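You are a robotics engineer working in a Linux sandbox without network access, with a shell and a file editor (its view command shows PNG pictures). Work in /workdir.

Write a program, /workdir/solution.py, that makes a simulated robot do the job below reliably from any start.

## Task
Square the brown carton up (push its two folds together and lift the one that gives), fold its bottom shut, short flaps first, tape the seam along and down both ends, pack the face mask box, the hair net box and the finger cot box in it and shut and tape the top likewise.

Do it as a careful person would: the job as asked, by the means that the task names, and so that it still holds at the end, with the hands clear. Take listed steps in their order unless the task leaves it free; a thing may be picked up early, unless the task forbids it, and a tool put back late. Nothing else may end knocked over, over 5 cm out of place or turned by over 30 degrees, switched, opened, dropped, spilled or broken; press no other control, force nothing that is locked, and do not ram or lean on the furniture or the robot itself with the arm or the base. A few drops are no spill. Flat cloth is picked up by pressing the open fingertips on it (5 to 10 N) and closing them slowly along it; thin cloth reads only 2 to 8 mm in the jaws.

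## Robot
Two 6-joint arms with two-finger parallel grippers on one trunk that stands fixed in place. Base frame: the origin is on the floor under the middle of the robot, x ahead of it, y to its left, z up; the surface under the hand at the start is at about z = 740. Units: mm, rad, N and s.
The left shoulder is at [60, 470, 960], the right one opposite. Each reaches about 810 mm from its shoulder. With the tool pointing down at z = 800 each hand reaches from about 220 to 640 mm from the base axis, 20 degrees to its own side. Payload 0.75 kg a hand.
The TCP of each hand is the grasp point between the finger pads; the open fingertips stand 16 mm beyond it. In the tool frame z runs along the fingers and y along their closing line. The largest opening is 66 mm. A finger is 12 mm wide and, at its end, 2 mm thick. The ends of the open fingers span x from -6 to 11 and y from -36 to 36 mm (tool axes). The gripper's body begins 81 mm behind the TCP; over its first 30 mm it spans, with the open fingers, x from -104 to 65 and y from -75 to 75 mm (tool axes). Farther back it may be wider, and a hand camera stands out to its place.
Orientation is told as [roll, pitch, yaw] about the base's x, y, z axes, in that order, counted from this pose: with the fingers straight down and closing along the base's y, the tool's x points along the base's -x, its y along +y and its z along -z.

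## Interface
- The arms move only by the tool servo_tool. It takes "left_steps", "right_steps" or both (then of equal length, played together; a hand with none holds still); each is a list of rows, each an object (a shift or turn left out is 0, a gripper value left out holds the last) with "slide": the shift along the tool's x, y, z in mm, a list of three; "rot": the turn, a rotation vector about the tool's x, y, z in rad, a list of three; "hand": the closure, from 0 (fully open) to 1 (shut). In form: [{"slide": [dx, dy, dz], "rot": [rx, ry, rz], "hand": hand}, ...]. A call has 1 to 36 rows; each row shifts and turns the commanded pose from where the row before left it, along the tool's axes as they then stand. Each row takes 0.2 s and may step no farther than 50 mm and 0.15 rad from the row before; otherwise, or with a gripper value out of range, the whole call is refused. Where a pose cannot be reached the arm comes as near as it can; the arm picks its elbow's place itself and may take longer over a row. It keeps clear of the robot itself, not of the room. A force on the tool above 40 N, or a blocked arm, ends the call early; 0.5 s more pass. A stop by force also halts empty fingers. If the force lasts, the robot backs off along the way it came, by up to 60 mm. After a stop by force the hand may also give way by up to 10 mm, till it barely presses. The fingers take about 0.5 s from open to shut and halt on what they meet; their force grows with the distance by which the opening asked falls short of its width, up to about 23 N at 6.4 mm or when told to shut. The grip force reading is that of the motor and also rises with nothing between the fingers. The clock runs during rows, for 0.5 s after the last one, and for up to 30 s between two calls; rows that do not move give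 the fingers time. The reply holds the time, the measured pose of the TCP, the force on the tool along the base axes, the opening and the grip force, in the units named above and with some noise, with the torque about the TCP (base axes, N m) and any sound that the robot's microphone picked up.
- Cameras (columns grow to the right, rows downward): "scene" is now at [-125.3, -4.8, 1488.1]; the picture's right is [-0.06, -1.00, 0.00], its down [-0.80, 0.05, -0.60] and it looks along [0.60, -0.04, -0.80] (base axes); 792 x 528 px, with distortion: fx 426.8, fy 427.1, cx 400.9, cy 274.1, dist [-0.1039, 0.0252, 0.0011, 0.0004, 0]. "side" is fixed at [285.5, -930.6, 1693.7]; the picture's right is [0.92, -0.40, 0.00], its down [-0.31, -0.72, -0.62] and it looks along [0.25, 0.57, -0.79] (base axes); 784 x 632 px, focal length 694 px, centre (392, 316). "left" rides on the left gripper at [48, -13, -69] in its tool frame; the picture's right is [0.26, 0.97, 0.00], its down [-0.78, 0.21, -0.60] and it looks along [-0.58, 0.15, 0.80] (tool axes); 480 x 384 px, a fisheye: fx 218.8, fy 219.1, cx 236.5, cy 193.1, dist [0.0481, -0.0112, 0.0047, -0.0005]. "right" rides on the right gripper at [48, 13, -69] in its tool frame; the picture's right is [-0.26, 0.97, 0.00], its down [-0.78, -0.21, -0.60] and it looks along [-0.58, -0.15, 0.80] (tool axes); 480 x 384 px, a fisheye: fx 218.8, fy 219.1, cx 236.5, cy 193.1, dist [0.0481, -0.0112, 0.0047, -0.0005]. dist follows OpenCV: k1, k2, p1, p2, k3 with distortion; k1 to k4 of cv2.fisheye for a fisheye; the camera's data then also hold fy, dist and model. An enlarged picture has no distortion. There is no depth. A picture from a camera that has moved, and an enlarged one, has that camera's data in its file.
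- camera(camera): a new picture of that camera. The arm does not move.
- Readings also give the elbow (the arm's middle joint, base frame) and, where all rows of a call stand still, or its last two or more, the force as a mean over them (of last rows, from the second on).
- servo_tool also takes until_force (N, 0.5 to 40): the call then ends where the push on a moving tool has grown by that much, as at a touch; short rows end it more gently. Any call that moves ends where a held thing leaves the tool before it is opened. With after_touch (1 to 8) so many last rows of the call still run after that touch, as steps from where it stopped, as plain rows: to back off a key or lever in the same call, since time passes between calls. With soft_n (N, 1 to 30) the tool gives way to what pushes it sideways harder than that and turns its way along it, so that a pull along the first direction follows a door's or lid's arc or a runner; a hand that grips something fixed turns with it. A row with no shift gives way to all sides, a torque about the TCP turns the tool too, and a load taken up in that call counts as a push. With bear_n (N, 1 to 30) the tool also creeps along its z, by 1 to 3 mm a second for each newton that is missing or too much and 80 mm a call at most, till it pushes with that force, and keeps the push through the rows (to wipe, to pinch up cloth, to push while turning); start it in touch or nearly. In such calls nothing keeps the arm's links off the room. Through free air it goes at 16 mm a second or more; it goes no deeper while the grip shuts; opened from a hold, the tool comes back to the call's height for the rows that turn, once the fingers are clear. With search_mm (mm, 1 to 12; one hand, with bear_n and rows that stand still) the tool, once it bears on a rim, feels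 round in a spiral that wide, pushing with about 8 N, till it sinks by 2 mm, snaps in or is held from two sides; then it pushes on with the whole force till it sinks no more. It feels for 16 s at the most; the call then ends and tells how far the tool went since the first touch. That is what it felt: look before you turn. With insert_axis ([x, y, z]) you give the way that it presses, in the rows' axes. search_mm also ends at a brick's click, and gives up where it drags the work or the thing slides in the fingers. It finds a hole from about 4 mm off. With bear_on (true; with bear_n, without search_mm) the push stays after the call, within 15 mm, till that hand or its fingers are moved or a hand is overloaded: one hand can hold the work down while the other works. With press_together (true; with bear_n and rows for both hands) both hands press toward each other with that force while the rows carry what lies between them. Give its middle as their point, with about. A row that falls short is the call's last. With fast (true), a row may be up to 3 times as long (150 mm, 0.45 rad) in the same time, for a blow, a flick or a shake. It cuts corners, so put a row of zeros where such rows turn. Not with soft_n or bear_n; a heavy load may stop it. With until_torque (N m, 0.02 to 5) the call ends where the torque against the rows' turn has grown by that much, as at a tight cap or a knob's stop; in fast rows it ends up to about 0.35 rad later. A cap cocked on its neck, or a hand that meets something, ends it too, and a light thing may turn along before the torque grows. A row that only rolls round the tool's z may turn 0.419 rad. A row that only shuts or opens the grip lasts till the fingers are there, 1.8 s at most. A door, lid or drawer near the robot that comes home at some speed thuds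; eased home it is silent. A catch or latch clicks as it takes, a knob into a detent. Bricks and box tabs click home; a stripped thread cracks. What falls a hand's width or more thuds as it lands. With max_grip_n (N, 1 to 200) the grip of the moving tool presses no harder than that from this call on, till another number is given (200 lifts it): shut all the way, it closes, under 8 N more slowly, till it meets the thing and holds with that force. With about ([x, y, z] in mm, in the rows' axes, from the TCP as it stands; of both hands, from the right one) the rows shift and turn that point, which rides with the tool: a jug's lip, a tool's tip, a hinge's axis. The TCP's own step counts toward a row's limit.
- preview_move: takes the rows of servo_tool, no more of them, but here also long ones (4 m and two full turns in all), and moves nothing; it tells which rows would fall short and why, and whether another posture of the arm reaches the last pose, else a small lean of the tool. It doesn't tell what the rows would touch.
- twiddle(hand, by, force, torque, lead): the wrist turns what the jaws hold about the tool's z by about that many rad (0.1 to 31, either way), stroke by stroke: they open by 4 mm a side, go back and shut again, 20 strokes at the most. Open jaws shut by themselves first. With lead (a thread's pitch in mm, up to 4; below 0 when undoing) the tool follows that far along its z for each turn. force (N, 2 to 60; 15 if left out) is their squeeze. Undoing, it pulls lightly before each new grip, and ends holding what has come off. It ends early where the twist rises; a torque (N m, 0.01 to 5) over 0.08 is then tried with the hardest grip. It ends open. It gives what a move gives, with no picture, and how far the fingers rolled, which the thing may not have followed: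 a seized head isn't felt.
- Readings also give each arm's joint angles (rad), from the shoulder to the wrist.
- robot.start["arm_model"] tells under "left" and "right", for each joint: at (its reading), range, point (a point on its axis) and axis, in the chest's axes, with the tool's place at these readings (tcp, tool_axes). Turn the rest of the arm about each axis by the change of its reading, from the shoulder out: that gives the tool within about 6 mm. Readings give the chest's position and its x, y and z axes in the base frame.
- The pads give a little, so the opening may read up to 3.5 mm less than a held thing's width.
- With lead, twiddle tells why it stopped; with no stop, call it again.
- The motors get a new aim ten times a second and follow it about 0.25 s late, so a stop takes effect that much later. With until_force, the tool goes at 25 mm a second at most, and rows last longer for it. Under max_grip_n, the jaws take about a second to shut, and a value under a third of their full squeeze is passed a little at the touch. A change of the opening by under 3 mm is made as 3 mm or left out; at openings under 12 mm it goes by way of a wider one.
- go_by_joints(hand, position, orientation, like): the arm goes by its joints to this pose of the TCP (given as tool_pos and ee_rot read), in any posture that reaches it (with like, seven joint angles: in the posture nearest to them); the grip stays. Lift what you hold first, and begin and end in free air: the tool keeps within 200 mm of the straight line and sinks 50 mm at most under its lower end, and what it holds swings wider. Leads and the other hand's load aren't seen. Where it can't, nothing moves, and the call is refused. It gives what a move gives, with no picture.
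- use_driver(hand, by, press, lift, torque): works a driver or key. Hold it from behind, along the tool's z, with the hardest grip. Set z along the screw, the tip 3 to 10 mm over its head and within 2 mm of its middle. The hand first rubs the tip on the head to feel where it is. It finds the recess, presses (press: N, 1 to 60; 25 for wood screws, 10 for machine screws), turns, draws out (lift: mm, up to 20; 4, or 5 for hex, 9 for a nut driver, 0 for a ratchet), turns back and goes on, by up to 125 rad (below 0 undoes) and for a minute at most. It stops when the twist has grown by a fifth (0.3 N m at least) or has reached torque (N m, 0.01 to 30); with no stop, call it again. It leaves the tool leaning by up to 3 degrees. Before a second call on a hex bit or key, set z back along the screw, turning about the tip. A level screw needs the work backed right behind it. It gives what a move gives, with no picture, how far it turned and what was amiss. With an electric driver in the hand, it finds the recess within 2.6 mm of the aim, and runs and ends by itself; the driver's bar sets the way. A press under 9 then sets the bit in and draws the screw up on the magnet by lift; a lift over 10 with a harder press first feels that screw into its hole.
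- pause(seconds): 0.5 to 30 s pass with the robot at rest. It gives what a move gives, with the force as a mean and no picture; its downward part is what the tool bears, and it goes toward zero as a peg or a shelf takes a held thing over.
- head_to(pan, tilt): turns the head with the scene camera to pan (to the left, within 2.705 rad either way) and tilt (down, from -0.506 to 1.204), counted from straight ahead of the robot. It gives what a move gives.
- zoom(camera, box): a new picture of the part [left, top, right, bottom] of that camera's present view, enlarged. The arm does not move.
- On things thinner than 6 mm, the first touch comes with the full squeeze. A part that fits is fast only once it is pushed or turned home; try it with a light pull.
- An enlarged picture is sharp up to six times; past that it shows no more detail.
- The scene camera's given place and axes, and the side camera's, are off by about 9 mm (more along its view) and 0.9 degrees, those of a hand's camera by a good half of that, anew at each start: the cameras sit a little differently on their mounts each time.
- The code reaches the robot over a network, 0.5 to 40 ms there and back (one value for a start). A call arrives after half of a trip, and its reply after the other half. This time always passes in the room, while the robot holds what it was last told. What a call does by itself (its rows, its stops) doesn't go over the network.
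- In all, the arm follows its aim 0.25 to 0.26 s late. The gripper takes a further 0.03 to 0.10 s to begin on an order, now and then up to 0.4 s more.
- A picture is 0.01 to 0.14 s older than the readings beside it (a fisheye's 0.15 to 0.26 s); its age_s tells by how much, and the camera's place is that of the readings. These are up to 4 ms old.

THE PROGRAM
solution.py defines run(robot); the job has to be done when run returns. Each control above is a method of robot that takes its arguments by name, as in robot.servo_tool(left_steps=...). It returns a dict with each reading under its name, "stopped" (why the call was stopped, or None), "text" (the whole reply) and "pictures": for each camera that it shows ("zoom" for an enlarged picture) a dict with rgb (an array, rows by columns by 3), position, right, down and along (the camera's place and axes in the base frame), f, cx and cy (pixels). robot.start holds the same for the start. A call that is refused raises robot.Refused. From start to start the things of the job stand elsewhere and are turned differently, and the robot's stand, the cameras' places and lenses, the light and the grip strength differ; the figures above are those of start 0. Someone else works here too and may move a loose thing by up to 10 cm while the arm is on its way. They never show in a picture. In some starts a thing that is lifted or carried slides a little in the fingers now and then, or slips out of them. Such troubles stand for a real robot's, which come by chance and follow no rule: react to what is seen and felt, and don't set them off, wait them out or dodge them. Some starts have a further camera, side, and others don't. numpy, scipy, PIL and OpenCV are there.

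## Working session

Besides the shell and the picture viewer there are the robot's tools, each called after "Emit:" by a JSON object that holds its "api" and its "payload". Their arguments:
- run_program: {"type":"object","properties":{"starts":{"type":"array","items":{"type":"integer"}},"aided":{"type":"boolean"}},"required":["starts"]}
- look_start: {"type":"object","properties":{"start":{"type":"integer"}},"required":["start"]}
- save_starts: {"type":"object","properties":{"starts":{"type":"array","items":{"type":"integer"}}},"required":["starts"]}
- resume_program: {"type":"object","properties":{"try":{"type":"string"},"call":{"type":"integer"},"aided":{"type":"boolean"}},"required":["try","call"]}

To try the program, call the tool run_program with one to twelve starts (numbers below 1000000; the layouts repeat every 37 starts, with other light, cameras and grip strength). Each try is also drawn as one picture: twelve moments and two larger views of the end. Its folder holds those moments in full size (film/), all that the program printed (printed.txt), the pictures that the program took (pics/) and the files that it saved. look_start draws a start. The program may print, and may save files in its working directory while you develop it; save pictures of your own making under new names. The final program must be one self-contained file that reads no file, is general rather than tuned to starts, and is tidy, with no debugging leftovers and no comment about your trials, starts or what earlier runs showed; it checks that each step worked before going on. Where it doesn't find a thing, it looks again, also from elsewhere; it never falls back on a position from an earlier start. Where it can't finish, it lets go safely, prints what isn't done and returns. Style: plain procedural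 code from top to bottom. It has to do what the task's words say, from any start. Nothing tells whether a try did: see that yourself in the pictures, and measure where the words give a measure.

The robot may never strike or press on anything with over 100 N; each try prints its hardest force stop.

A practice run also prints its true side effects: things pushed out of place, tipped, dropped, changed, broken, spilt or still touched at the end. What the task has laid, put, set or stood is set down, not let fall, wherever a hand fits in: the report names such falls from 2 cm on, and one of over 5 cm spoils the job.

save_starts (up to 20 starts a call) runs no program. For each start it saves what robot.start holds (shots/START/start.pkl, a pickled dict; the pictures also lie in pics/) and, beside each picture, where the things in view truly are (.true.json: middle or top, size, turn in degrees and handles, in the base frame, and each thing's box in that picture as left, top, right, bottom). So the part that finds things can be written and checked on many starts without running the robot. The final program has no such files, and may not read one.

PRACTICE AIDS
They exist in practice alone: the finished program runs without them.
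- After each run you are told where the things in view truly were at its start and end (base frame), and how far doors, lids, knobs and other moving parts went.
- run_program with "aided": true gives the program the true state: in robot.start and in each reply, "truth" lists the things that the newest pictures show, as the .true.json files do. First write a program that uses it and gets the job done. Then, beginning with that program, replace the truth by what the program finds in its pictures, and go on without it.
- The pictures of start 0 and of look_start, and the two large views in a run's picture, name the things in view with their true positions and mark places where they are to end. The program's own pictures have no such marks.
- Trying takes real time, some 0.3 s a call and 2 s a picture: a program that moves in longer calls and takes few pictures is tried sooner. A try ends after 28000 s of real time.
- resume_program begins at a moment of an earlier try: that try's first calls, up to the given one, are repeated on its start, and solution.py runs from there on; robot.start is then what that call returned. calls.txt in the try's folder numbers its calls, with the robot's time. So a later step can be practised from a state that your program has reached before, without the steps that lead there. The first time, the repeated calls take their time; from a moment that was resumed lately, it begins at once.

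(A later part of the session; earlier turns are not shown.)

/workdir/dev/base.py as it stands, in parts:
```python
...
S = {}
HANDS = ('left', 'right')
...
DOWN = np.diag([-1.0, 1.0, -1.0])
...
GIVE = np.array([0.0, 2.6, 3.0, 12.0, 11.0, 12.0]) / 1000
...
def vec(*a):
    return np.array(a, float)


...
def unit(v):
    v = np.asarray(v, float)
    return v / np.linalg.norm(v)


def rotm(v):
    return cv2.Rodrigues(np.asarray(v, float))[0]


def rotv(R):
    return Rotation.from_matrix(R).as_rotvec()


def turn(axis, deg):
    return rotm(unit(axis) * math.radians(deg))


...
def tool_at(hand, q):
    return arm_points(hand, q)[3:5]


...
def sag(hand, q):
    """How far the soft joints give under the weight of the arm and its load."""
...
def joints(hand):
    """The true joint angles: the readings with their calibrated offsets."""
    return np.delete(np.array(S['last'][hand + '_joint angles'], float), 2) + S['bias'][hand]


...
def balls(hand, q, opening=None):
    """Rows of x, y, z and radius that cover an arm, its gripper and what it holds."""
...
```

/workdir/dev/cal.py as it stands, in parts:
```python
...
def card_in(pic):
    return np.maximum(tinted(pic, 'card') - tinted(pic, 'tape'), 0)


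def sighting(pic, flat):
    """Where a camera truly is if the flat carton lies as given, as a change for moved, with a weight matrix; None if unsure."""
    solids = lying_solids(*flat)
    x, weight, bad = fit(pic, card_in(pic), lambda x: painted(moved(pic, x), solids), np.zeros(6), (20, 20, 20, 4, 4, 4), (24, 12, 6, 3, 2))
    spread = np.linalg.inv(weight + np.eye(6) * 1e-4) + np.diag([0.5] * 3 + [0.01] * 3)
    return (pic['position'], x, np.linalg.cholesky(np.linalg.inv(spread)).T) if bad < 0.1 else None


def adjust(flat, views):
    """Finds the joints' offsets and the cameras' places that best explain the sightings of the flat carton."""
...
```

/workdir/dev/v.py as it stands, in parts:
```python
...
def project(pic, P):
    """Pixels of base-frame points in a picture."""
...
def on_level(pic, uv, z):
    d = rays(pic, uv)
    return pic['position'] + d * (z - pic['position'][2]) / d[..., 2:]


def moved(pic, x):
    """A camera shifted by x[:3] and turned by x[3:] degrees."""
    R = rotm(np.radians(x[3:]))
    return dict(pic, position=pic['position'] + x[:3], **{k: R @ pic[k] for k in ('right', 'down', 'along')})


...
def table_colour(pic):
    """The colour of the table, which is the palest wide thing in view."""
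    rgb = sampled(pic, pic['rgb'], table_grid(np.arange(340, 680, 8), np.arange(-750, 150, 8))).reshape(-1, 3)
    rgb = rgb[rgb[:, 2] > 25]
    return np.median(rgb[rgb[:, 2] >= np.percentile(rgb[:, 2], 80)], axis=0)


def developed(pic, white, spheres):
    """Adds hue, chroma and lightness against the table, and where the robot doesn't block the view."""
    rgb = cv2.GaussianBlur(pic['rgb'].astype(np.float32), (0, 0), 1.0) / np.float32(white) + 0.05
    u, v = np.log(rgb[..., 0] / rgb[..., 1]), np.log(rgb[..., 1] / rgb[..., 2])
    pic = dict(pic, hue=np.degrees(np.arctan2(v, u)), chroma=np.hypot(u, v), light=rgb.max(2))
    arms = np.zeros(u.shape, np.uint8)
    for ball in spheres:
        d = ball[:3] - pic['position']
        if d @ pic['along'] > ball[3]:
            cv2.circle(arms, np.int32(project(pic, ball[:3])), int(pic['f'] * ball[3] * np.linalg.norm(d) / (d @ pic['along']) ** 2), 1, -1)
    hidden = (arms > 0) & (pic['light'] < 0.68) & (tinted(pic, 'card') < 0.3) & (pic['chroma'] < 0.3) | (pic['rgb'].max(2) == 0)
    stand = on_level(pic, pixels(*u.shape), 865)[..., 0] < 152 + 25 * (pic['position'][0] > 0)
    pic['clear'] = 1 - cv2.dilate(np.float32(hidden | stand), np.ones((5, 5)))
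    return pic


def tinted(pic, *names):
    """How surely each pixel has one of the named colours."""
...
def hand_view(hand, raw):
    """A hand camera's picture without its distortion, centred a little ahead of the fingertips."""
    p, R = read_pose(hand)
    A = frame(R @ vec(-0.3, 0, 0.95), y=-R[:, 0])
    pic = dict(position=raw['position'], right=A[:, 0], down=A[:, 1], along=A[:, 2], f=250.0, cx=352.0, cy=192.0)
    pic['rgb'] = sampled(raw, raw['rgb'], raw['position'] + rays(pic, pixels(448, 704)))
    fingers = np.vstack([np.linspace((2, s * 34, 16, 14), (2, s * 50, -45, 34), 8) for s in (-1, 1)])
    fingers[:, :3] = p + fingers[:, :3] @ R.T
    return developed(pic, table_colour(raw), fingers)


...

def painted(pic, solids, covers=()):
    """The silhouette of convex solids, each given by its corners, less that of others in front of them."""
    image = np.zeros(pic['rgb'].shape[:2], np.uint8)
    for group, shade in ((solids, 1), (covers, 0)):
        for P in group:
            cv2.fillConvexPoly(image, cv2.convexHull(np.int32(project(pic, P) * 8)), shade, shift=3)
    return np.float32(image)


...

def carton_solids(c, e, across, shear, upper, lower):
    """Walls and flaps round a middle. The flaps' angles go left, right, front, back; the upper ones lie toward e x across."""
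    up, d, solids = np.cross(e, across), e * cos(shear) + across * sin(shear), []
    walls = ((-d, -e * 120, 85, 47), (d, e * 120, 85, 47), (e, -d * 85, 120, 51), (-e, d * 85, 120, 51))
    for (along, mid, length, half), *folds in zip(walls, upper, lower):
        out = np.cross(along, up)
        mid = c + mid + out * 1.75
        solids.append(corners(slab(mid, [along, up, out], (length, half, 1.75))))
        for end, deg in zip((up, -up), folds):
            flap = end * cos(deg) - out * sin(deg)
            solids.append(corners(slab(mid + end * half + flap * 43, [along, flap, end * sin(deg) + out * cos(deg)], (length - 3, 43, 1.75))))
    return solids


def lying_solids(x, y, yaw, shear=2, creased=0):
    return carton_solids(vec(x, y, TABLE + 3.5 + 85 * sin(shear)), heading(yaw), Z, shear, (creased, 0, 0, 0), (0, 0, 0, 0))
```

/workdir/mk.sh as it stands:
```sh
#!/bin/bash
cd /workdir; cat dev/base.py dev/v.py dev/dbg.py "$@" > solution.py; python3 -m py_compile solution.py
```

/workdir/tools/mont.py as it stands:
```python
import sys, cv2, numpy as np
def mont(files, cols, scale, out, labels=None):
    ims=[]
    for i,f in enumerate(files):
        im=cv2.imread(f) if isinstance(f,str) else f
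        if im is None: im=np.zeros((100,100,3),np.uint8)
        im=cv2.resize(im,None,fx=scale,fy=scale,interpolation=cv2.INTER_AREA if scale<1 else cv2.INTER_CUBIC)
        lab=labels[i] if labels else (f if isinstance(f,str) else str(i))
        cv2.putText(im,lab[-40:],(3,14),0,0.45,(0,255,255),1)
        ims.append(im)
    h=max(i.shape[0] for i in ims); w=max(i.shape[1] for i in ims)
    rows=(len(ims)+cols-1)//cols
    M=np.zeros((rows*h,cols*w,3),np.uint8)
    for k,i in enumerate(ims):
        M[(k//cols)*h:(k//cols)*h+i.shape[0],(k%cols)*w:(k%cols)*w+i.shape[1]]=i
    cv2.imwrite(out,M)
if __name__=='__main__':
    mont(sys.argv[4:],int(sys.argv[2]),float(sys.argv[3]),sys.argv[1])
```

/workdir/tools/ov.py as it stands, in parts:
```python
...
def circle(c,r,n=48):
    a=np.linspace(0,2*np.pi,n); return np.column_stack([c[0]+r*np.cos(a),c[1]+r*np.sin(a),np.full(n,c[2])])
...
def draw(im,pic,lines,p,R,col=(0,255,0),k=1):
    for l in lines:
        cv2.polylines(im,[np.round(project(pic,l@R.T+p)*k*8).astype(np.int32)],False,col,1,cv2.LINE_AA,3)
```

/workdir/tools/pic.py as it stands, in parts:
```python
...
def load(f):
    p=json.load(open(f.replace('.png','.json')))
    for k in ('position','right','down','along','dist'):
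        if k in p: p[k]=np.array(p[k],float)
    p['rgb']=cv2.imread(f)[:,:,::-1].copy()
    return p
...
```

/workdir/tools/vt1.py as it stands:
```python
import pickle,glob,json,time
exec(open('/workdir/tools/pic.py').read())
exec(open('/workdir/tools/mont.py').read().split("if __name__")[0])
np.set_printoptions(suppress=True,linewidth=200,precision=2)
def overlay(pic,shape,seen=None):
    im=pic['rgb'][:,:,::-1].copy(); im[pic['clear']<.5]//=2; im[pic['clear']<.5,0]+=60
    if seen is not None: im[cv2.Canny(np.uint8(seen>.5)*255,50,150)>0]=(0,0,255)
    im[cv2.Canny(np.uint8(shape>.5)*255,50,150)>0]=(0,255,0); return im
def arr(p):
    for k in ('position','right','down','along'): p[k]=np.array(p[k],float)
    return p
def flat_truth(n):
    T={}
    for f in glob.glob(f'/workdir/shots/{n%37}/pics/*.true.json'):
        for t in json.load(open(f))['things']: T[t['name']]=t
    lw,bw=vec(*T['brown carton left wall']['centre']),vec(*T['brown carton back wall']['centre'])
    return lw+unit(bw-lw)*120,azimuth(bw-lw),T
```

View /workdir/view/m.png

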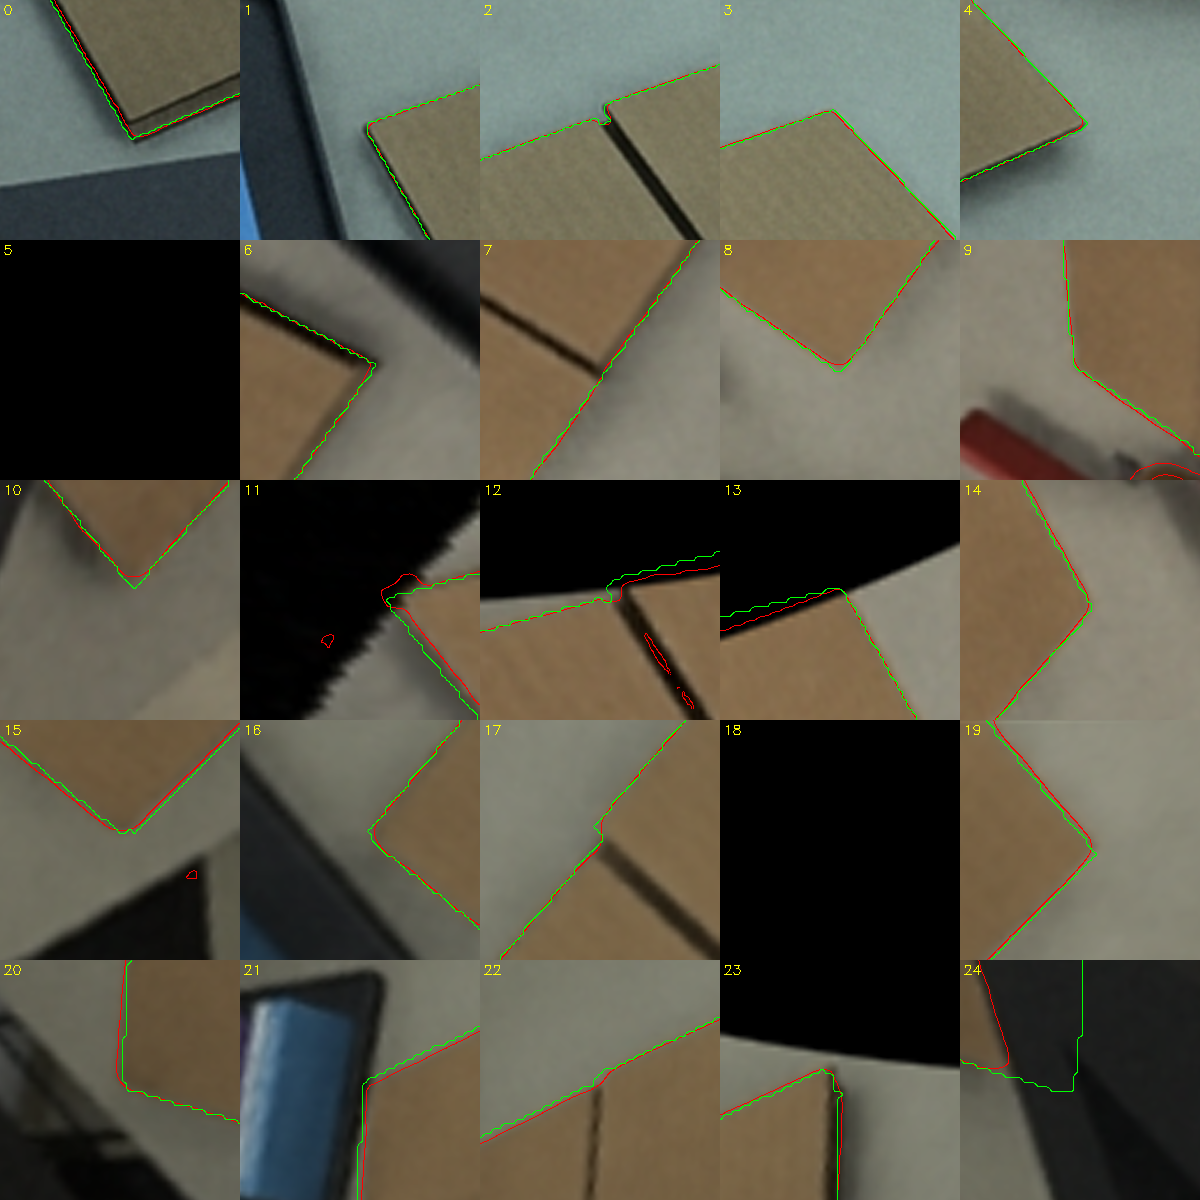

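```bash
cd /workdir && cp dev/v.py dev/v_area.py && python3 - <<'E'
s=open('dev/v.py').read()
a=s.index('def painted('); b=s.index('def carton_solids')
s=s[:a]+'''def rim(shapes, covers):
    """Points on the outline of convex shapes, each given by its corners' pixels, where no cover hides it.
    Each point is told by two corners and its share of the way between them; the outward normals follow."""
    U, starts = np.vstack(shapes + covers), np.cumsum([0] + [len(u) for u in shapes + covers])
    hulls = [k + cv2.convexHull(np.float32(u), returnPoints=False).ravel() for k, u in zip(starts, shapes + covers)]
    normals = [(U[np.roll(h, -1)] - U[h]) @ vec((0, -1), (1, 0)) for h in hulls]
    rows = [(i, j, (k + 0.5) / count, *unit(n)) for h, normal in zip(hulls[:len(shapes)], normals) for i, j, n in zip(h, np.roll(h, -1), normal)
            for count in [min(80, int(np.linalg.norm(n) / 6 + 0.6))] for k in range(count)]
    i, j, t, n = (part.squeeze() for part in np.hsplit(np.array(rows + [(0, 0, 0, 0, 0)] * 2), [1, 2, 3]))
    i, j, t = i.astype(int), j.astype(int), t[:, None]
    keep = n.any(1)
    for k, (h, normal) in enumerate(zip(hulls, normals)):
        for out in (0.2, 4) if k < len(shapes) else (-5, 5):
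            keep &= ((U[i] + (U[j] - U[i]) * t + n * out) @ normal.T > (U[h] * normal).sum(1)).any(1)
    return i[keep], j[keep], t[keep], n[keep]


def edges(pic, seen, u, n, reach):
    """How far from each pixel u along its normal the seen patch ends (nan if it doesn't), and whether the view is clear there."""
    def along(image, steps):
        return cv2.remap(image, np.float32(u[:, None] + n[:, None] * steps[..., None]), None, cv2.INTER_LINEAR)

    w = 3 + reach // 6
    total, hidden = (np.cumsum(a, 1) for a in (along(seen, s := np.arange(-reach - w, reach + w + 1)), 1 - along(pic['clear'], s)))
    clear = hidden[:, 2 * w:] - hidden[:, :-2 * w] < 0.5
    step = (2 * total[:, w:-w] - total[:, :-2 * w] - total[:, 2 * w:]) / w * clear
    best = (step * (1 - 0.4 * np.abs(s[w:-w]) / reach)).argmax(1)
    fine = (best - reach + 0.5)[:, None] + np.arange(-4.5, 5.6, 0.5)
    rgb = along(pic['smooth'], fine)
    rise = np.maximum(np.diff((rgb * (rgb[:, -1:] - rgb[:, :1])).sum(2)), 1e-4)[:, 4:-4] ** 3
    off = (rise * (fine[:, 4:-5] + 0.25)).sum(1) / rise.sum(1)
    return np.where(step[np.arange(len(u)), best] > 0.4, off, np.nan), clear[:, reach]


def fit(pic, seen, draw, x0, spread, reaches=(24, 12, 6, 3), covers=lambda x: []):
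    """Changes x till the shapes draw(x) have the outline of what is seen; spread tells how far each number may be off.
    Returns x, the weight matrix of what the picture tells about it, and the share of the outline that disagrees."""
    x, spread = vec(*x0), vec(*spread)
    for reach in np.repeat(reaches, 2):
        i, j, t, n = rim(draw(x), covers(x))
        if len(i) < 12:
            return x, np.zeros((len(x), len(x))), 1.0
        U = np.array([np.vstack(draw(x + d)) for d in np.vstack([x * 0, np.diag(spread / 100)])])
        u = U[:, i] + (U[:, j] - U[:, i]) * t
        off, clear = edges(pic, seen, u[0], n, reach)
        J, found, off, change = ((u[1:] - u[0]) * n).sum(2).T * 100, np.isfinite(off), np.nan_to_num(off), x * 0
        for scale in (reach, reach / 2, reach / 4, reach / 4):
            left = off - J @ change
            trust = found / (1 + (left / scale) ** 2) ** 2 / (4 + reach)
            weight = J.T * trust @ J
            change = np.linalg.solve(weight + np.eye(len(x)), J.T * trust @ off - (x - x0) / spread)
        x += change * spread
    return x, weight / np.outer(spread, spread), 1 - (found & (np.abs(left) < 2.5)).sum() / ((clear | found).sum() + 3)


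def seek(pic, seen, draw, x0, z, yaws):
    """The shift along the table and the turn, of x0's first three numbers, that best lay draw(x) over what is seen."""
    small, tried = cv2.resize((2 * seen - 1) * pic['clear'], None, fx=0.2, fy=0.2, interpolation=cv2.INTER_AREA), []
    h, w = small.shape
    for yaw in yaws:
        x, shape = vec(*x0[:2], x0[2] + yaw, *x0[3:]), np.zeros_like(small)
        for u in draw(x):
            cv2.fillConvexPoly(shape, cv2.convexHull(np.int32(u * 1.6 - 3)), 1, shift=3)
        _, best, _, at = cv2.minMaxLoc(cv2.matchTemplate(np.pad(small, ((h // 2,), (w // 2,))), shape, cv2.TM_CCORR))
        x[:2] = on_level(pic, project(pic, vec(*x[:2], z)) + (at - vec(w // 2, h // 2)) * 5, z)[:2]
        tried.append((best * (1 - abs(yaw) / 4000), x))
    return max(tried, key=lambda t: t[0])[1]


def drawn(pic, solids):
    return [project(pic, P) for P in solids]


'''+s[b:]
s=s.replace("pic = dict(pic, hue=","pic = dict(pic, smooth=cv2.GaussianBlur(np.float32(pic['rgb']), (0, 0), 0.6), hue=")
open('dev/v.py','w').write(s)
s=open('dev/cal.py').read()
s=s.replace("lambda x: painted(moved(pic, x), solids), np.zeros(6), (20, 20, 20, 4, 4, 4), (24, 12, 6, 3, 2))","lambda x: drawn(moved(pic, x), solids), np.zeros(6), (20, 20, 20, 4, 4, 4), (48, 24, 12, 6, 3))\n    print('%.2f' % bad, end=' ')").replace('bad < 0.1','bad < 0.25')
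open('dev/cal.py','w').write(s)
s=open('tools/vt1.py').read()
s+='''
def ov(pic,shapes,seen=None,covers=[]):
    im=pic['rgb'][:,:,::-1].copy(); m=pic['clear']<.5; im[m]=im[m]//4*3; im[m,0]+=40
    if seen is not None: im[cv2.Canny(np.uint8(seen>.5)*255,50,150)>0]=(0,0,255)
    i,j,t,n=rim(shapes,covers); U=np.vstack(shapes)
    for u in U[i]+(U[j]-U[i])*t: cv2.circle(im,np.int32(u*8),9,(0,255,0),-1,cv2.LINE_AA,3)
    return im
def setlast(h,ps): S['last']={h+'_tool_pos':ps[0],h+'_ee_rot':Rotation.from_matrix(ps[1]@DOWN).as_euler('xyz')}
'''
open('tools/vt1.py','w').write(s)
E
cat > tools/caltest.py <<'E'
exec(open('/workdir/tools/vt1.py').read()+open('dev/cal.py').read())
for n in (11,3,6,17):
    D=pickle.load(open(f'runs/079_start{n}/data.pkl','rb')); S.update(last=D['last'],held={h:np.zeros((0,4)) for h in HANDS},bias={h:np.zeros(6) for h in HANDS})
    white=table_colour(D['full']); sp=np.vstack([balls(h,joints(h)) for h in HANDS])+vec(0,0,0,22)
    pic=developed(D['carton'],white,sp); seen=card_in(pic); draw=lambda x: drawn(pic,lying_solids(*x))
    x=seek(pic,seen,draw,vec(420,-230,-90),750,range(-90,90,12)); flat=fit(pic,seen,draw,x,(30,30,8))[0]
    t=time.time(); views=[(None,None,sighting(pic,flat))]
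    for h,q,ps,w,raw in D['wrist']:
        setlast(h,ps); views.append((h,q,sighting(hand_view(h,raw),flat)))
    views=[v for v in views if v[2]]; print()
    r=adjust(flat,views); x=r.x; c,az,T=flat_truth(n); sd=np.sqrt(np.diag(np.linalg.inv(r.jac.T@r.jac)))
    print(n,len(views),'t%.1f'%(time.time()-t),'rms %.2f'%np.sqrt((r.fun[33:]**2).mean()),'flat err',flat[:2]-c[:2],'->',flat+x[:3]-np.r_[c[:2],az],'sd',sd[:3]); print(' scene',x[3:9],sd[3:9]);print(x[9:].reshape(2,12)); print(sd[9:21])
    pickle.dump((flat,views,x),open(f'runs/079_start{n}/views.pkl','wb'))
E
python3 tools/caltest.py
```

```text
Traceback (most recent call last):
  File "/workdir/tools/caltest.py", line 1, in <module>
    exec(open('/workdir/tools/vt1.py').read()+open('dev/cal.py').read())
    ~~~~^^^^^^^^^^^^^^^^^^^^^^^^^^^^^^^^^^^^^^^^^^^^^^^^^^^^^^^^^^^^^^^^
  File "<string>", line 2, in <module>
  File "<string>", line 3, in <module>
  File "<string>", line 580
SyntaxError: assignment expression cannot be used in a comprehension iterable expression
```

```bash
cd /workdir && python3 - <<'E'
s=open('dev/v.py').read()
s=s.replace('''    total, hidden = (np.cumsum(a, 1) for a in (along(seen, s := np.arange(-reach - w, reach + w + 1)), 1 - along(pic['clear'], s)))
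''','''    s = np.arange(-reach - w, reach + w + 1)
    total, hidden = np.cumsum(along(seen, s), 1), np.cumsum(1 - along(pic['clear'], s), 1)
''')
open('dev/v.py','w').write(s)
E
python3 tools/caltest.py
```

```text
0.15 0.11 0.03 0.05 0.07 0.06 0.14 0.04 0.04 0.13 0.06 0.06 0.03 0.03 0.04 0.03 0.03 0.03 0.03 0.48 0.04 
11 20 t4.5 rms 0.53 flat err [ 2.25 16.22] -> [-1.38  3.78  0.32] sd [1.07 1.29 0.22]
 scene [ -6.73 -10.69  -5.15  -0.53  -0.18   0.54] [3.7  7.3  3.89 0.38 0.3  0.36]
[[-1.33  4.29  1.39 -0.51  0.27 -0.08 -0.79  0.08 -0.41  1.22  2.29  2.75]
 [-0.16 -0.84 -6.89 -0.19  0.28 -0.05  0.22 -0.09 -0.05  0.89  0.01 -4.67]]
[1.06 1.2  1.43 0.15 0.14 0.4  0.09 0.22 0.26 0.08 0.11 0.47]
0.07 0.40 0.30 0.19 0.37 0.10 0.40 0.05 0.08 0.41 0.09 0.19 0.16 0.06 0.43 0.15 0.18 0.06 0.09 0.05 0.07 
3 15 t4.2 rms 0.43 flat err [ -1.53 -12.84] -> [-1.21  0.07 -0.11] sd [2.29 1.92 0.49]
 scene [ 0.56  5.63 -0.62  0.75 -0.23 -0.64] [5.39 6.04 3.8  0.39 0.37 0.46]
[[ 5.78  2.74  0.48 -0.42  0.31 -0.1  -0.09  0.16  0.04  2.75 -2.65  3.62]
 [-0.16 -1.47  2.98  0.73 -0.12  0.01 -1.2  -0.21 -0.43  2.72  0.94 -0.85]]
[2.66 1.93 2.37 0.27 0.29 0.41 0.16 0.44 0.51 0.14 0.16 0.71]
0.04 0.05 0.04 0.07 0.03 0.06 0.31 0.05 0.03 0.02 0.05 0.03 0.04 0.04 0.03 0.03 0.02 0.11 0.06 0.03 0.05 
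6 20 t4.4 rms 0.48 flat err [-19.75  -5.4 ] -> [-0.65 -2.53 -0.46] sd [1.04 1.52 0.21]
 scene [ 1.88  3.44  1.57  0.27 -0.91 -0.02] [3.43 3.95 4.34 0.24 0.3  0.27]
[[ 5.02  3.92 -6.58  0.19  0.22 -0.06 -0.1  -0.35  0.4   1.73 -1.78  0.06]
 [-6.26 -2.97  8.9  -0.2  -0.12 -0.01 -0.28 -0.13 -0.01 -0.59  0.71 -1.97]]
[1.14 1.4  1.85 0.17 0.15 0.4  0.08 0.29 0.34 0.09 0.1  0.47]
0.08 0.05 0.04 0.06 0.05 0.08 0.03 0.07 0.03 0.04 0.06 0.04 0.04 0.03 0.04 0.12 0.10 0.08 0.03 0.07 0.03 
17 21 t4.5 rms 1.15 flat err [-11.31  13.5 ] -> [11.57  6.07  0.18] sd [1.01 1.84 0.23]
 scene [ 7.15  6.22 11.29 -1.08 -0.34  0.38] [3.53 3.65 5.23 0.23 0.32 0.27]
[[-3.48  2.17  4.22 -0.31 -0.4   0.02 -0.9   0.47  0.1   1.54 -3.67 -1.94]
 [-4.18  0.14  5.98  0.07  0.03  0.   -0.84  0.27 -0.59  4.41 -2.6   1.06]]
[1.05 1.11 2.27 0.14 0.14 0.4  0.08 0.33 0.38 0.13 0.1  0.5 ]
```

```bash
cd /workdir && cat > /tmp/a.py <<'E'
exec(open('/workdir/tools/vt1.py').read()+open('dev/cal.py').read())
ims=[]
for n,ks in ((17,(0,2,4,6,8,14,15,16)),(3,(0,1,3,5,8,13)),(11,(18,)),(6,(5,))):
    D=pickle.load(open(f'runs/079_start{n}/data.pkl','rb'))
    flat,views,x=pickle.load(open(f'runs/079_start{n}/views.pkl','rb'))
    if n==17:
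        r=adjust(flat,views); print(np.linalg.norm(r.fun[33:].reshape(-1,6),axis=1))
    for k in ks:
        h,q,ps,w,raw=D['wrist'][k]; setlast(h,ps); pic=hand_view(h,raw); solids=lying_solids(*flat); draw=lambda x: drawn(moved(pic, x), solids)
        x,W,bad=fit(pic,card_in(pic),draw,np.zeros(6),(20,20,20,4,4,4),(48,24,12,6,3)); ims.append(ov(pic,draw(x),card_in(pic)))
mont(ims,4,.55,'view/m.png')
E
python3 /tmp/a.py
```

```text
[ 1.01  1.68 11.26  1.66  1.09  0.68  0.81  0.66  1.7   1.04  0.97  1.45  1.59  0.7   1.17  2.03  2.09  1.34  2.29  1.02  1.8 ]
```

View /workdir/view/m.png

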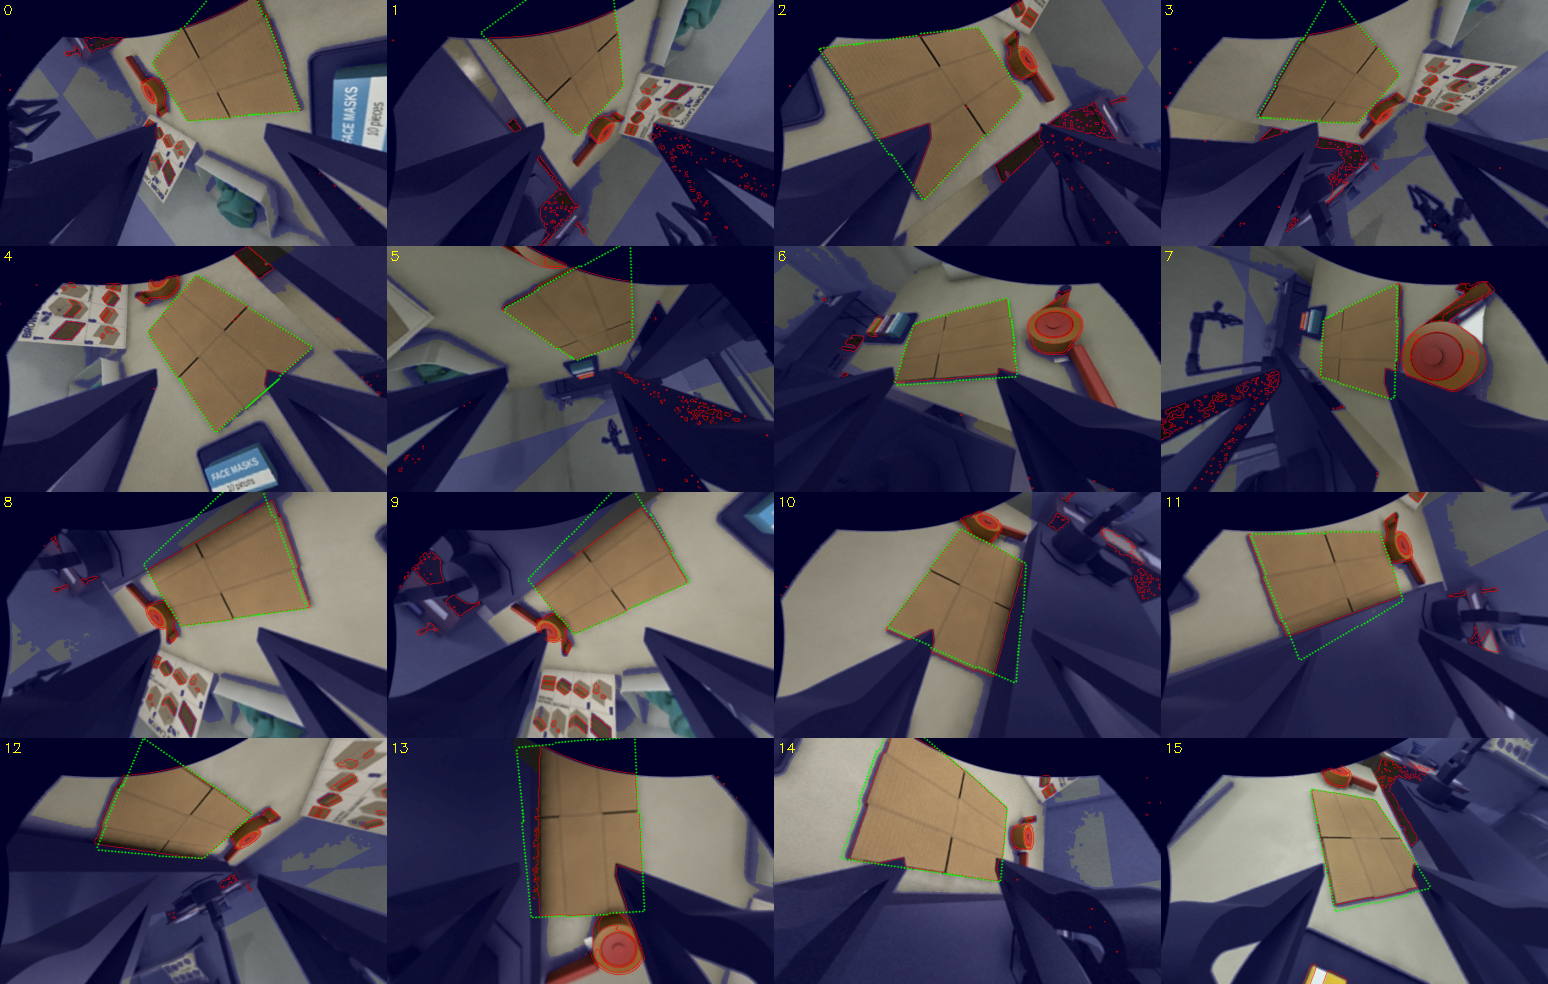

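```bash
cd /workdir && python3 - <<'E'
s=open('dev/v.py').read()
s=s.replace('''    hidden = (arms > 0) & (pic['light'] < 0.68) & (tinted(pic, 'card') < 0.3) & (pic['chroma'] < 0.3) | (pic['rgb'].max(2) == 0)
''','''    grey = np.uint8((pic['light'] < 0.6) & (tinted(pic, 'card') < 0.3) & (pic['chroma'] < 0.3))
    hidden = (arms & cv2.morphologyEx(grey, cv2.MORPH_OPEN, np.ones((5, 5))) > 0) | (pic['rgb'].max(2) == 0)
''')
s=s.replace("fingers = np.vstack([np.linspace((2, s * 34, 16, 14), (2, s * 50, -45, 34), 8) for s in (-1, 1)])","fingers = np.vstack([np.linspace((2, s * 34, 13, 9), (-2, s * 48, -40, 22), 12) for s in (-1, 1)])")
s=s.replace("cv2.circle(arms, np.int32(project(pic, ball[:3])), int(pic['f'] * ball[3] * np.linalg.norm(d) / (d @ pic['along']) ** 2), 1, -1)","cv2.circle(arms, np.int32(project(pic, ball[:3])), int(pic['f'] * ball[3] * np.linalg.norm(d) / (d @ pic['along']) ** 2), 1, -1)")
open('dev/v.py','w').write(s)
E
cat > dev/cal.py <<'E'

# ---------------------------------------------------------------- calibration

def card_in(pic):
    return np.maximum(tinted(pic, 'card') - tinted(pic, 'tape'), 0)


def camera_error(view, x):
    """How a camera must be moved to see the flat carton where it was taken to lie, given the errors x of robot and carton."""
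    hand, q, pic, flat, batch = view
    p, R = pic['position'] + x[:3], rotm(np.radians(x[3:6]))
    if hand:
        mount, bias = x[6:30].reshape(2, 2, 6)[HANDS.index(hand)]
        (p0, R0), (p, R) = tool_at(hand, q), tool_at(hand, q + np.radians(bias))
        p, R = p + R @ (R0.T @ (pic['position'] - p0) + mount[:3]), R @ rotm(np.radians(mount[3:])) @ R0.T
    dx, dy, yaw = x[30 + 3 * batch:][:3]
    back, pivot = turn(Z, -yaw), vec(*flat[:2], 0)
    return np.r_[pivot + back @ (p - pivot - vec(dx, dy, 0)) - pic['position'], np.degrees(rotv(back @ R))]


def adjust(views):
    """Finds the scene camera's error, and each arm's camera error and joint offsets, that explain all views of the flat carton."""
    spread = np.r_[[6.5] * 3, [0.55] * 3, np.tile([4, 4, 6] + [0.35] * 3 + [0.8] * 3 + [2.5] * 3, 2), np.tile([30, 30, 5], views[-1][4] + 1)]
    x = spread * 0
    for reaches, slack_mm in (((48, 24, 12, 6), 20), ((12, 6, 3), 8), ((3,), 8)):
        sightings = []
        for view in views:
            pic, solids = view[2], lying_solids(*view[3])
            seen, weight, bad = fit(pic, card_in(pic), lambda d: drawn(moved(pic, d), solids), camera_error(view, x),
                                    np.repeat((slack_mm, slack_mm / 5), 3), reaches)
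            doubt = np.linalg.inv(weight + np.eye(6) * 1e-4) + np.diag([0.3] * 3 + [0.005] * 3)
            if bad < 0.3:
                sightings.append((view, seen, np.linalg.cholesky(np.linalg.inv(doubt)).T))

        def misfit(x):
            off = np.array([weight @ (camera_error(view, x) - seen) for view, seen, weight in sightings])
            size = (off * off).sum(1, keepdims=True) / 4 + 1e-9
            return np.r_[x / spread / 2, (off * np.sqrt(np.log1p(size) / size)).ravel()]

        r = least_squares(misfit, x, x_scale=spread); x = r.x
        print(len(sightings), np.linalg.norm(r.fun[len(x):].reshape(-1, 6), axis=1).round(1))
    return r
E
cat > tools/caltest.py <<'E'
exec(open('/workdir/tools/vt1.py').read()+open('dev/cal.py').read())
for n in (11,3,6,17):
    D=pickle.load(open(f'runs/079_start{n}/data.pkl','rb')); S.update(last=D['last'],held={h:np.zeros((0,4)) for h in HANDS},bias={h:np.zeros(6) for h in HANDS})
    white=table_colour(D['full']); sp=np.vstack([balls(h,joints(h)) for h in HANDS])+vec(0,0,0,22)
    pic=developed(D['carton'],white,sp); seen=card_in(pic); draw=lambda x: drawn(pic,lying_solids(*x))
    x=seek(pic,seen,draw,vec(420,-230,-90),750,range(-90,90,12)); flat=fit(pic,seen,draw,x,(30,30,8))[0]
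    t=time.time(); views=[(None,None,pic,flat,0)]
    for h,q,ps,w,raw in D['wrist']:
        setlast(h,ps); views.append((h,q,hand_view(h,raw),flat,0))
    r=adjust(views); x=r.x; c,az,T=flat_truth(n); sd=np.sqrt(np.diag(np.linalg.inv(r.jac.T@r.jac)))/2
    print(n,'t%.1f'%(time.time()-t),'flat err',flat[:2]-c[:2],'->',flat+x[30:]-np.r_[c[:2],az],'sd',sd[30:]); print(' scene',x[:6],sd[:6]);print(x[6:30].reshape(2,12)); print(sd[6:18])
    pickle.dump((flat,x),open(f'runs/079_start{n}/cal.pkl','wb'))
E
python3 tools/caltest.py
```

```text
21 [1.4 1.1 1.1 1.9 1.  0.9 1.2 0.8 1.9 0.8 2.1 1.8 1.5 0.6 2.3 0.5 0.7 1.1 1.3 0.7 0.5]
21 [0.9 1.2 1.  1.9 1.2 1.  1.3 1.1 2.1 0.7 2.2 1.9 1.4 0.5 2.5 0.5 0.4 1.  0.9 0.6 0.4]
21 [0.9 1.2 1.3 1.8 1.1 1.1 1.4 1.2 2.2 0.8 2.2 1.6 1.4 0.5 2.1 0.5 0.4 1.  1.  0.6 0.4]
11 t8.4 flat err [ 2.25 16.22] -> [-1.47  2.97  0.46] sd [0.47 0.51 0.1 ]
 scene [ -9.71 -13.44  -7.66  -0.56  -0.38   0.81] [1.88 3.49 2.05 0.19 0.15 0.16]
[[-2.23  5.13  1.26 -0.43  0.38 -0.08 -0.78 -0.02 -0.24  1.26  2.16  2.88]
 [-0.8  -1.35 -7.4  -0.25  0.35 -0.09  0.2  -0.03 -0.07  0.85  0.03 -4.83]]
[0.52 0.6  0.7  0.07 0.07 0.35 0.04 0.09 0.1  0.03 0.05 0.36]
15 [0.3 2.8 4.5 2.7 3.5 3.6 1.2 4.3 3.  3.9 1.  4.8 2.8 0.7 4.2]
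13 [0.3 1.6 1.4 3.7 1.1 0.9 2.1 3.7 1.  0.7 0.2 1.1 0.7]
14 [0.4 1.1 1.3 1.4 0.6 0.9 1.5 1.1 2.2 1.  0.7 0.2 1.2 0.7]
3 t9.5 flat err [ -1.53 -12.84] -> [ 1.67 -0.47 -0.39] sd [1.12 0.94 0.24]
 scene [ 2.55  5.22 -0.62  0.88 -0.33 -0.89] [4.42 4.13 2.58 0.25 0.29 0.25]
[[ 7.69  2.96  0.35 -0.22  0.14 -0.1  -0.08  0.43 -0.39  2.64 -2.65  3.42]
 [-0.82 -1.98  3.11  0.71  0.01 -0.01 -1.65  0.01 -0.79  2.66  1.11 -0.94]]
[0.84 1.11 1.47 0.14 0.11 0.35 0.09 0.16 0.17 0.05 0.08 0.43]
21 [0.3 1.8 1.3 1.  0.3 0.9 0.9 0.8 2.  0.8 0.7 1.  0.6 2.4 0.8 1.7 1.4 1.6 1.7 0.8 0.7]
21 [0.3 1.8 0.9 1.2 0.4 1.  0.7 0.7 2.  0.8 0.8 0.8 0.6 2.5 0.7 1.6 1.4 1.6 1.9 0.5 0.5]
21 [0.3 1.8 1.  1.2 0.4 0.8 0.5 0.6 2.1 0.8 0.8 0.8 0.7 2.6 0.7 1.7 1.2 1.3 1.9 0.5 0.5]
6 t8.9 flat err [-19.75  -5.4 ] -> [ 0.41 -2.91 -0.48] sd [0.44 0.63 0.09]
 scene [ 2.01  2.71  0.57  0.3  -1.01 -0.03] [1.94 2.42 2.64 0.14 0.17 0.14]
[[ 5.65  4.38 -7.26  0.25  0.17 -0.04 -0.16 -0.22  0.25  1.72 -1.77  0.06]
 [-8.02 -2.75  8.53 -0.18  0.11 -0.04 -0.37  0.01 -0.14 -0.6   0.72 -2.02]]
[0.46 0.59 0.66 0.07 0.06 0.35 0.03 0.09 0.11 0.03 0.04 0.36]
21 [0.5 1.2 4.  0.9 0.9 1.  0.7 1.  1.7 1.  0.9 1.2 1.4 0.7 1.3 1.6 1.7 2.4 1.9 1.1 1.6]
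21 [0.5 1.1 4.  0.8 1.  1.3 0.6 1.  1.8 0.8 1.1 1.1 1.1 0.6 1.2 1.1 1.9 2.  1.4 1.4 1.6]
20 [0.5 1.1 0.8 1.  1.2 0.6 1.1 1.7 0.8 1.2 1.1 1.1 0.6 1.3 1.2 1.9 1.9 1.3 1.5 1.5]
17 t9.9 flat err [-11.31  13.5 ] -> [13.38  4.02  0.05] sd [0.45 0.87 0.12]
 scene [10.26  6.37 11.31 -1.14 -0.32  0.23] [1.84 1.86 2.73 0.11 0.16 0.14]
[[-3.83  2.17  6.29 -0.32 -0.31  0.04 -0.93  0.33  0.18  1.46 -3.68 -1.98]
 [-4.65  1.99  7.31  0.31  0.09 -0.   -1.32  0.04 -0.56  4.44 -2.57  0.9 ]]
[0.43 0.51 1.07 0.06 0.06 0.35 0.03 0.12 0.14 0.05 0.04 0.38]
```

```bash
cd /workdir && cat > tools/calsight.py <<'E'
exec(open('/workdir/tools/vt1.py').read()+open('dev/cal.py').read())
out={}
for n in (11,3,6,17):
    D=pickle.load(open(f'runs/079_start{n}/data.pkl','rb')); flat,x=pickle.load(open(f'runs/079_start{n}/cal.pkl','rb')); c,az,T=flat_truth(n); rows=[]
    for h,q,ps,w,raw in D['wrist']:
        setlast(h,ps); pic=hand_view(h,raw); view=(h,q,pic,flat,0); solids=lying_solids(*flat)
        seen,W,bad=fit(pic,card_in(pic),lambda d:drawn(moved(pic,d),solids),camera_error(view,x),np.repeat((20,4),3),(12,6,3,3))
        if bad<.3: rows.append((h,q,{'position':pic['position']},seen,W))
    out[n]=(flat,np.r_[c[:2],az]-flat,rows)
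pickle.dump(out,open('/tmp/sight.pkl','wb'))
E
python3 tools/calsight.py; cat > /tmp/a.py <<'E'
exec(open('/workdir/tools/vt1.py').read()+open('dev/cal.py').read())
out=pickle.load(open('/tmp/sight.pkl','rb')); S['load']={h:(0,np.zeros(3)) for h in HANDS}; GIVE=np.ones(6)
def solve(n,h,feat,free):
    flat,err,rows=out[n]; rows=[r for r in rows if r[0]==h]; F=[feat(r[1],sag(h,r[1])) for r in rows]; k=F[0].shape[1]
    L=[np.linalg.cholesky(np.linalg.inv(np.linalg.inv(r[4]+1e-4*np.eye(6))+np.diag([.3]*3+[.005]*3))).T for r in rows]
    def res(x):
        o=[]
        for r,f,l in zip(rows,F,L):
            X_=np.r_[np.zeros(6),np.tile(np.r_[x[:6],f@x[9:]],2),err+x[6:9]]
            o.append(l@(camera_error((h,r[1],r[2],flat,0),X_)-r[3]))
        o=np.array(o); s=(o*o).sum(1,keepdims=True)/4+1e-9
        return np.r_[(o*np.sqrt(np.log1p(s)/s)).ravel(),x[:6]/[8,8,12,.7,.7,.7],x[6:9]/([60,60,10] if free else [.5,.5,.1]),x[9:]/4]
    r=least_squares(res,np.zeros(9+k),loss='soft_l1',f_scale=30); return r
for n in out:
  for h in HANDS:
    for name,feat in (('bias',lambda q,g:np.eye(6)),('grav',lambda q,g:np.c_[np.eye(6),np.diag(g)[:,1:]])):
        a,b=solve(n,h,feat,0),solve(n,h,feat,1)
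        print(n,h[0],name,'cost fixed %.1f free %.1f'%(2*a.cost,2*b.cost),b.x[6:9],'|',a.x[:3],a.x[9:])
E
python3 /tmp/a.py
```

```text
11 l bias cost fixed 32.3 free 24.6 [-6.72 -0.08  0.2 ] | [-2.17  4.93  3.49] [-0.8   0.01 -0.45  1.28  2.15  2.48]
11 l grav cost fixed 29.1 free 22.5 [-6.96  1.01  0.1 ] | [-1.9   4.75  1.11] [-0.76  0.74 -1.59  1.2   2.24  2.52 -0.03  0.22 -0.54 -0.6  -0.64]
11 r bias cost fixed 18.9 free 17.9 [-0.14  1.67  0.17] | [-1.26 -1.19 -7.57] [-0.26  0.02 -0.09  0.84  0.07 -4.76]
11 r grav cost fixed 16.1 free 14.0 [1.12 2.82 0.07] | [-0.92 -1.48 -8.6 ] [-0.23 -0.08 -0.55  0.81 -0.13 -4.75  0.04  0.2  -0.35 -0.34  0.02]
3 l bias cost fixed 56.0 free 55.1 [-0.36 -4.56  0.16] | [ 8.14  4.56 -0.56] [-0.13  0.39 -0.28  2.87 -2.68  3.78]
3 l grav cost fixed 44.3 free 42.7 [-3.44  6.83  0.41] | [ 7.8   4.76 -8.7 ] [-0.21  1.65 -1.54  3.01 -2.33  3.71 -0.02  0.22 -2.07 -3.22  0.1 ]
3 r bias cost fixed 35.4 free 33.2 [-5.24  5.54  0.02] | [-0.35 -1.44  2.7 ] [-1.4  -0.   -0.68  2.69  1.05 -1.03]
3 r grav cost fixed 33.4 free 31.6 [-6.14  4.32 -0.26] | [ 0.82 -1.5   1.26] [-1.14 -0.04 -0.81  2.56  0.81 -0.73  0.06  0.09 -0.61 -0.22  0.65]
6 l bias cost fixed 19.4 free 14.9 [ 0.19 -3.07 -0.46] | [ 5.88  4.95 -9.04] [-0.23 -0.29  0.45  1.7  -1.75  0.42]
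6 l grav cost fixed 17.3 free 14.3 [-0.06 -2.52 -0.45] | [ 5.83  5.04 -8.69] [-0.22 -0.84  0.4   1.69 -1.82  0.43  0.05  0.08 -0.01 -0.04  0.19]
6 r bias cost fixed 23.9 free 22.9 [-0.91 -0.38 -0.16] | [-8.03 -2.26  9.27] [ 0.03  0.04 -0.27 -0.6   0.75 -2.01]
6 r grav cost fixed 21.8 free 21.7 [-0.37 -0.18 -0.11] | [-8.18 -2.73  9.27] [ 0.03  0.37 -0.34 -0.59  0.86 -2.03 -0.05 -0.05  0.09  0.22 -0.27]
17 l bias cost fixed 36.0 free 29.4 [ 1.89 -3.   -0.72] | [-4.06  2.61  4.  ] [-0.03  0.47  0.09  1.31 -3.67 -1.08]
17 l grav cost fixed 34.3 free 28.3 [ 1.71 -2.58 -0.71] | [-3.84  2.73  2.29] [-0.03  0.75 -0.61  1.33 -3.64 -1.11  0.    0.14 -0.63 -0.45  0.26]
17 r bias cost fixed 100.9 free 24.1 [10.79 10.8   0.69] | [-10.35   3.31  -3.95] [-0.82  0.67  0.08  4.27 -2.85  1.64]
17 r grav cost fixed 45.1 free 18.8 [ 9.32 10.02  0.7 ] | [-7.78  2.98 -1.07] [-1.26 -1.6  -1.34  4.56 -2.66  0.82  0.27  0.7   2.36  0.22  2.33]
```

```bash
cd /workdir && cat > /tmp/b.py <<'E'
exec(open('/workdir/tools/vt1.py').read()+open('dev/cal.py').read())
for n in (11,17):
    D=pickle.load(open(f'runs/079_start{n}/data.pkl','rb'))
    print(n,D['last']['chest position'],D['last']['chest axes'])
    for h,q,ps,w,raw in D['wrist'][10:]:
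        p,R=tool_at(h,q); print(h,q,p-ps[0],np.degrees(rotv(R.T@ps[1])),ps[1].T@(raw['position']-ps[0]),ps[1].T@raw['along'],raw['age_s']) if n==17 else 0
    print(raw['f'],raw['fy'],raw['cx'],raw['cy'],np.array(raw['dist'])*100)
    print({k:v['centre'] for k,v in D['truth'].items() if 'wall' in k},{k:v['centre'] for k,v in D['truth2'].items() if 'wall' in k})
    a,b,c=[cv2.cvtColor(D[k]['rgb'],cv2.COLOR_RGB2BGR) for k in ('carton','after_left','after_right')]
mont([a,b,c],3,.6,'view/m.png')
E
python3 /tmp/b.py
```

```text
11 [0.0, -0.2, 960.2] [[1.0, 0.0, 0.0], [0.0, 1.0, 0.0], [0.0, 0.0, 1.0]]
218.8 219.1 236.5 193.1 [ 4.81 -1.12  0.47 -0.05]
{'right wall': [353.0, -340.0, 745.0], 'back wall': [353.0, -305.0, 752.0]} {'right wall': [353.0, -340.0, 745.0], 'back wall': [353.0, -305.0, 752.0]}
17 [-0.0, -0.1, 960.1] [[1.0, 0.0, 0.0], [0.0, 1.0, 0.0], [0.0, 0.0, 1.0]]
right [ 1.11 -0.61  2.65 -0.8   0.95 -1.33] [-0.1  -0.32 -0.25] [ 0.08 -0.07  0.07] [ 47.77  12.82 -68.88] [-0.58 -0.15  0.8 ] 0.224
right [ 0.2  -0.73  2.4   0.08  1.   -2.11] [-0.2  -0.19 -0.92] [0.07 0.02 0.07] [ 48.25  13.02 -68.68] [-0.58 -0.15  0.8 ] 0.233
right [ 0.58  0.1   1.59 -0.22  1.5  -2.04] [ 0.05 -0.48  0.02] [-0.01 -0.07 -0.04] [ 48.21  12.57 -68.94] [-0.58 -0.15  0.8 ] 0.208
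right [ 1.47  0.7   1.18 -0.73  1.99 -2.03] [0.47 0.08 0.2 ] [-0.01 -0.03 -0.05] [ 47.97  12.53 -69.03] [-0.58 -0.15  0.8 ] 0.217
right [-0.61  0.71  0.99  0.58  2.04 -1.93] [ 0.08 -0.17 -0.  ] [ 0.04 -0.01  0.09] [ 48.04  12.07 -69.61] [-0.58 -0.15  0.8 ] 0.204
right [-1.38 -0.46  2.41  0.72  1.72  1.44] [-0.03  0.12  0.24] [ 0.05 -0.02  0.16] [ 47.8   13.09 -68.98] [-0.58 -0.15  0.8 ] 0.214
right [-0.81  0.56  1.3   0.71  1.93  2.16] [-0.01  0.06  0.37] [-0.07 -0.12  0.12] [ 48.13  13.11 -69.66] [-0.58 -0.15  0.8 ] 0.223
right [ 0.55  0.67  0.76 -0.14  2.04  1.84] [ 0.29 -0.05 -0.76] [-0.06 -0.06 -0.06] [ 47.79  13.33 -68.94] [-0.58 -0.15  0.8 ] 0.232
right [ 1.18  0.06  1.79 -0.52  1.54  2.08] [ 0.22 -0.37 -0.14] [-0.05  0.   -0.05] [ 47.57  12.88 -68.71] [-0.58 -0.15  0.8 ] 0.231
right [ 0.26 -0.8   2.47  0.12  0.95  1.84] [0.49 0.18 0.43] [ 0.07 -0.09  0.09] [ 47.56  13.11 -68.8 ] [-0.58 -0.15  0.8 ] 0.206
218.8 219.1 236.5 193.1 [ 4.81 -1.12  0.47 -0.05]
{'back wall': [434.0, -429.0, 752.0]} {'back wall': [434.0, -429.0, 752.0]}
```

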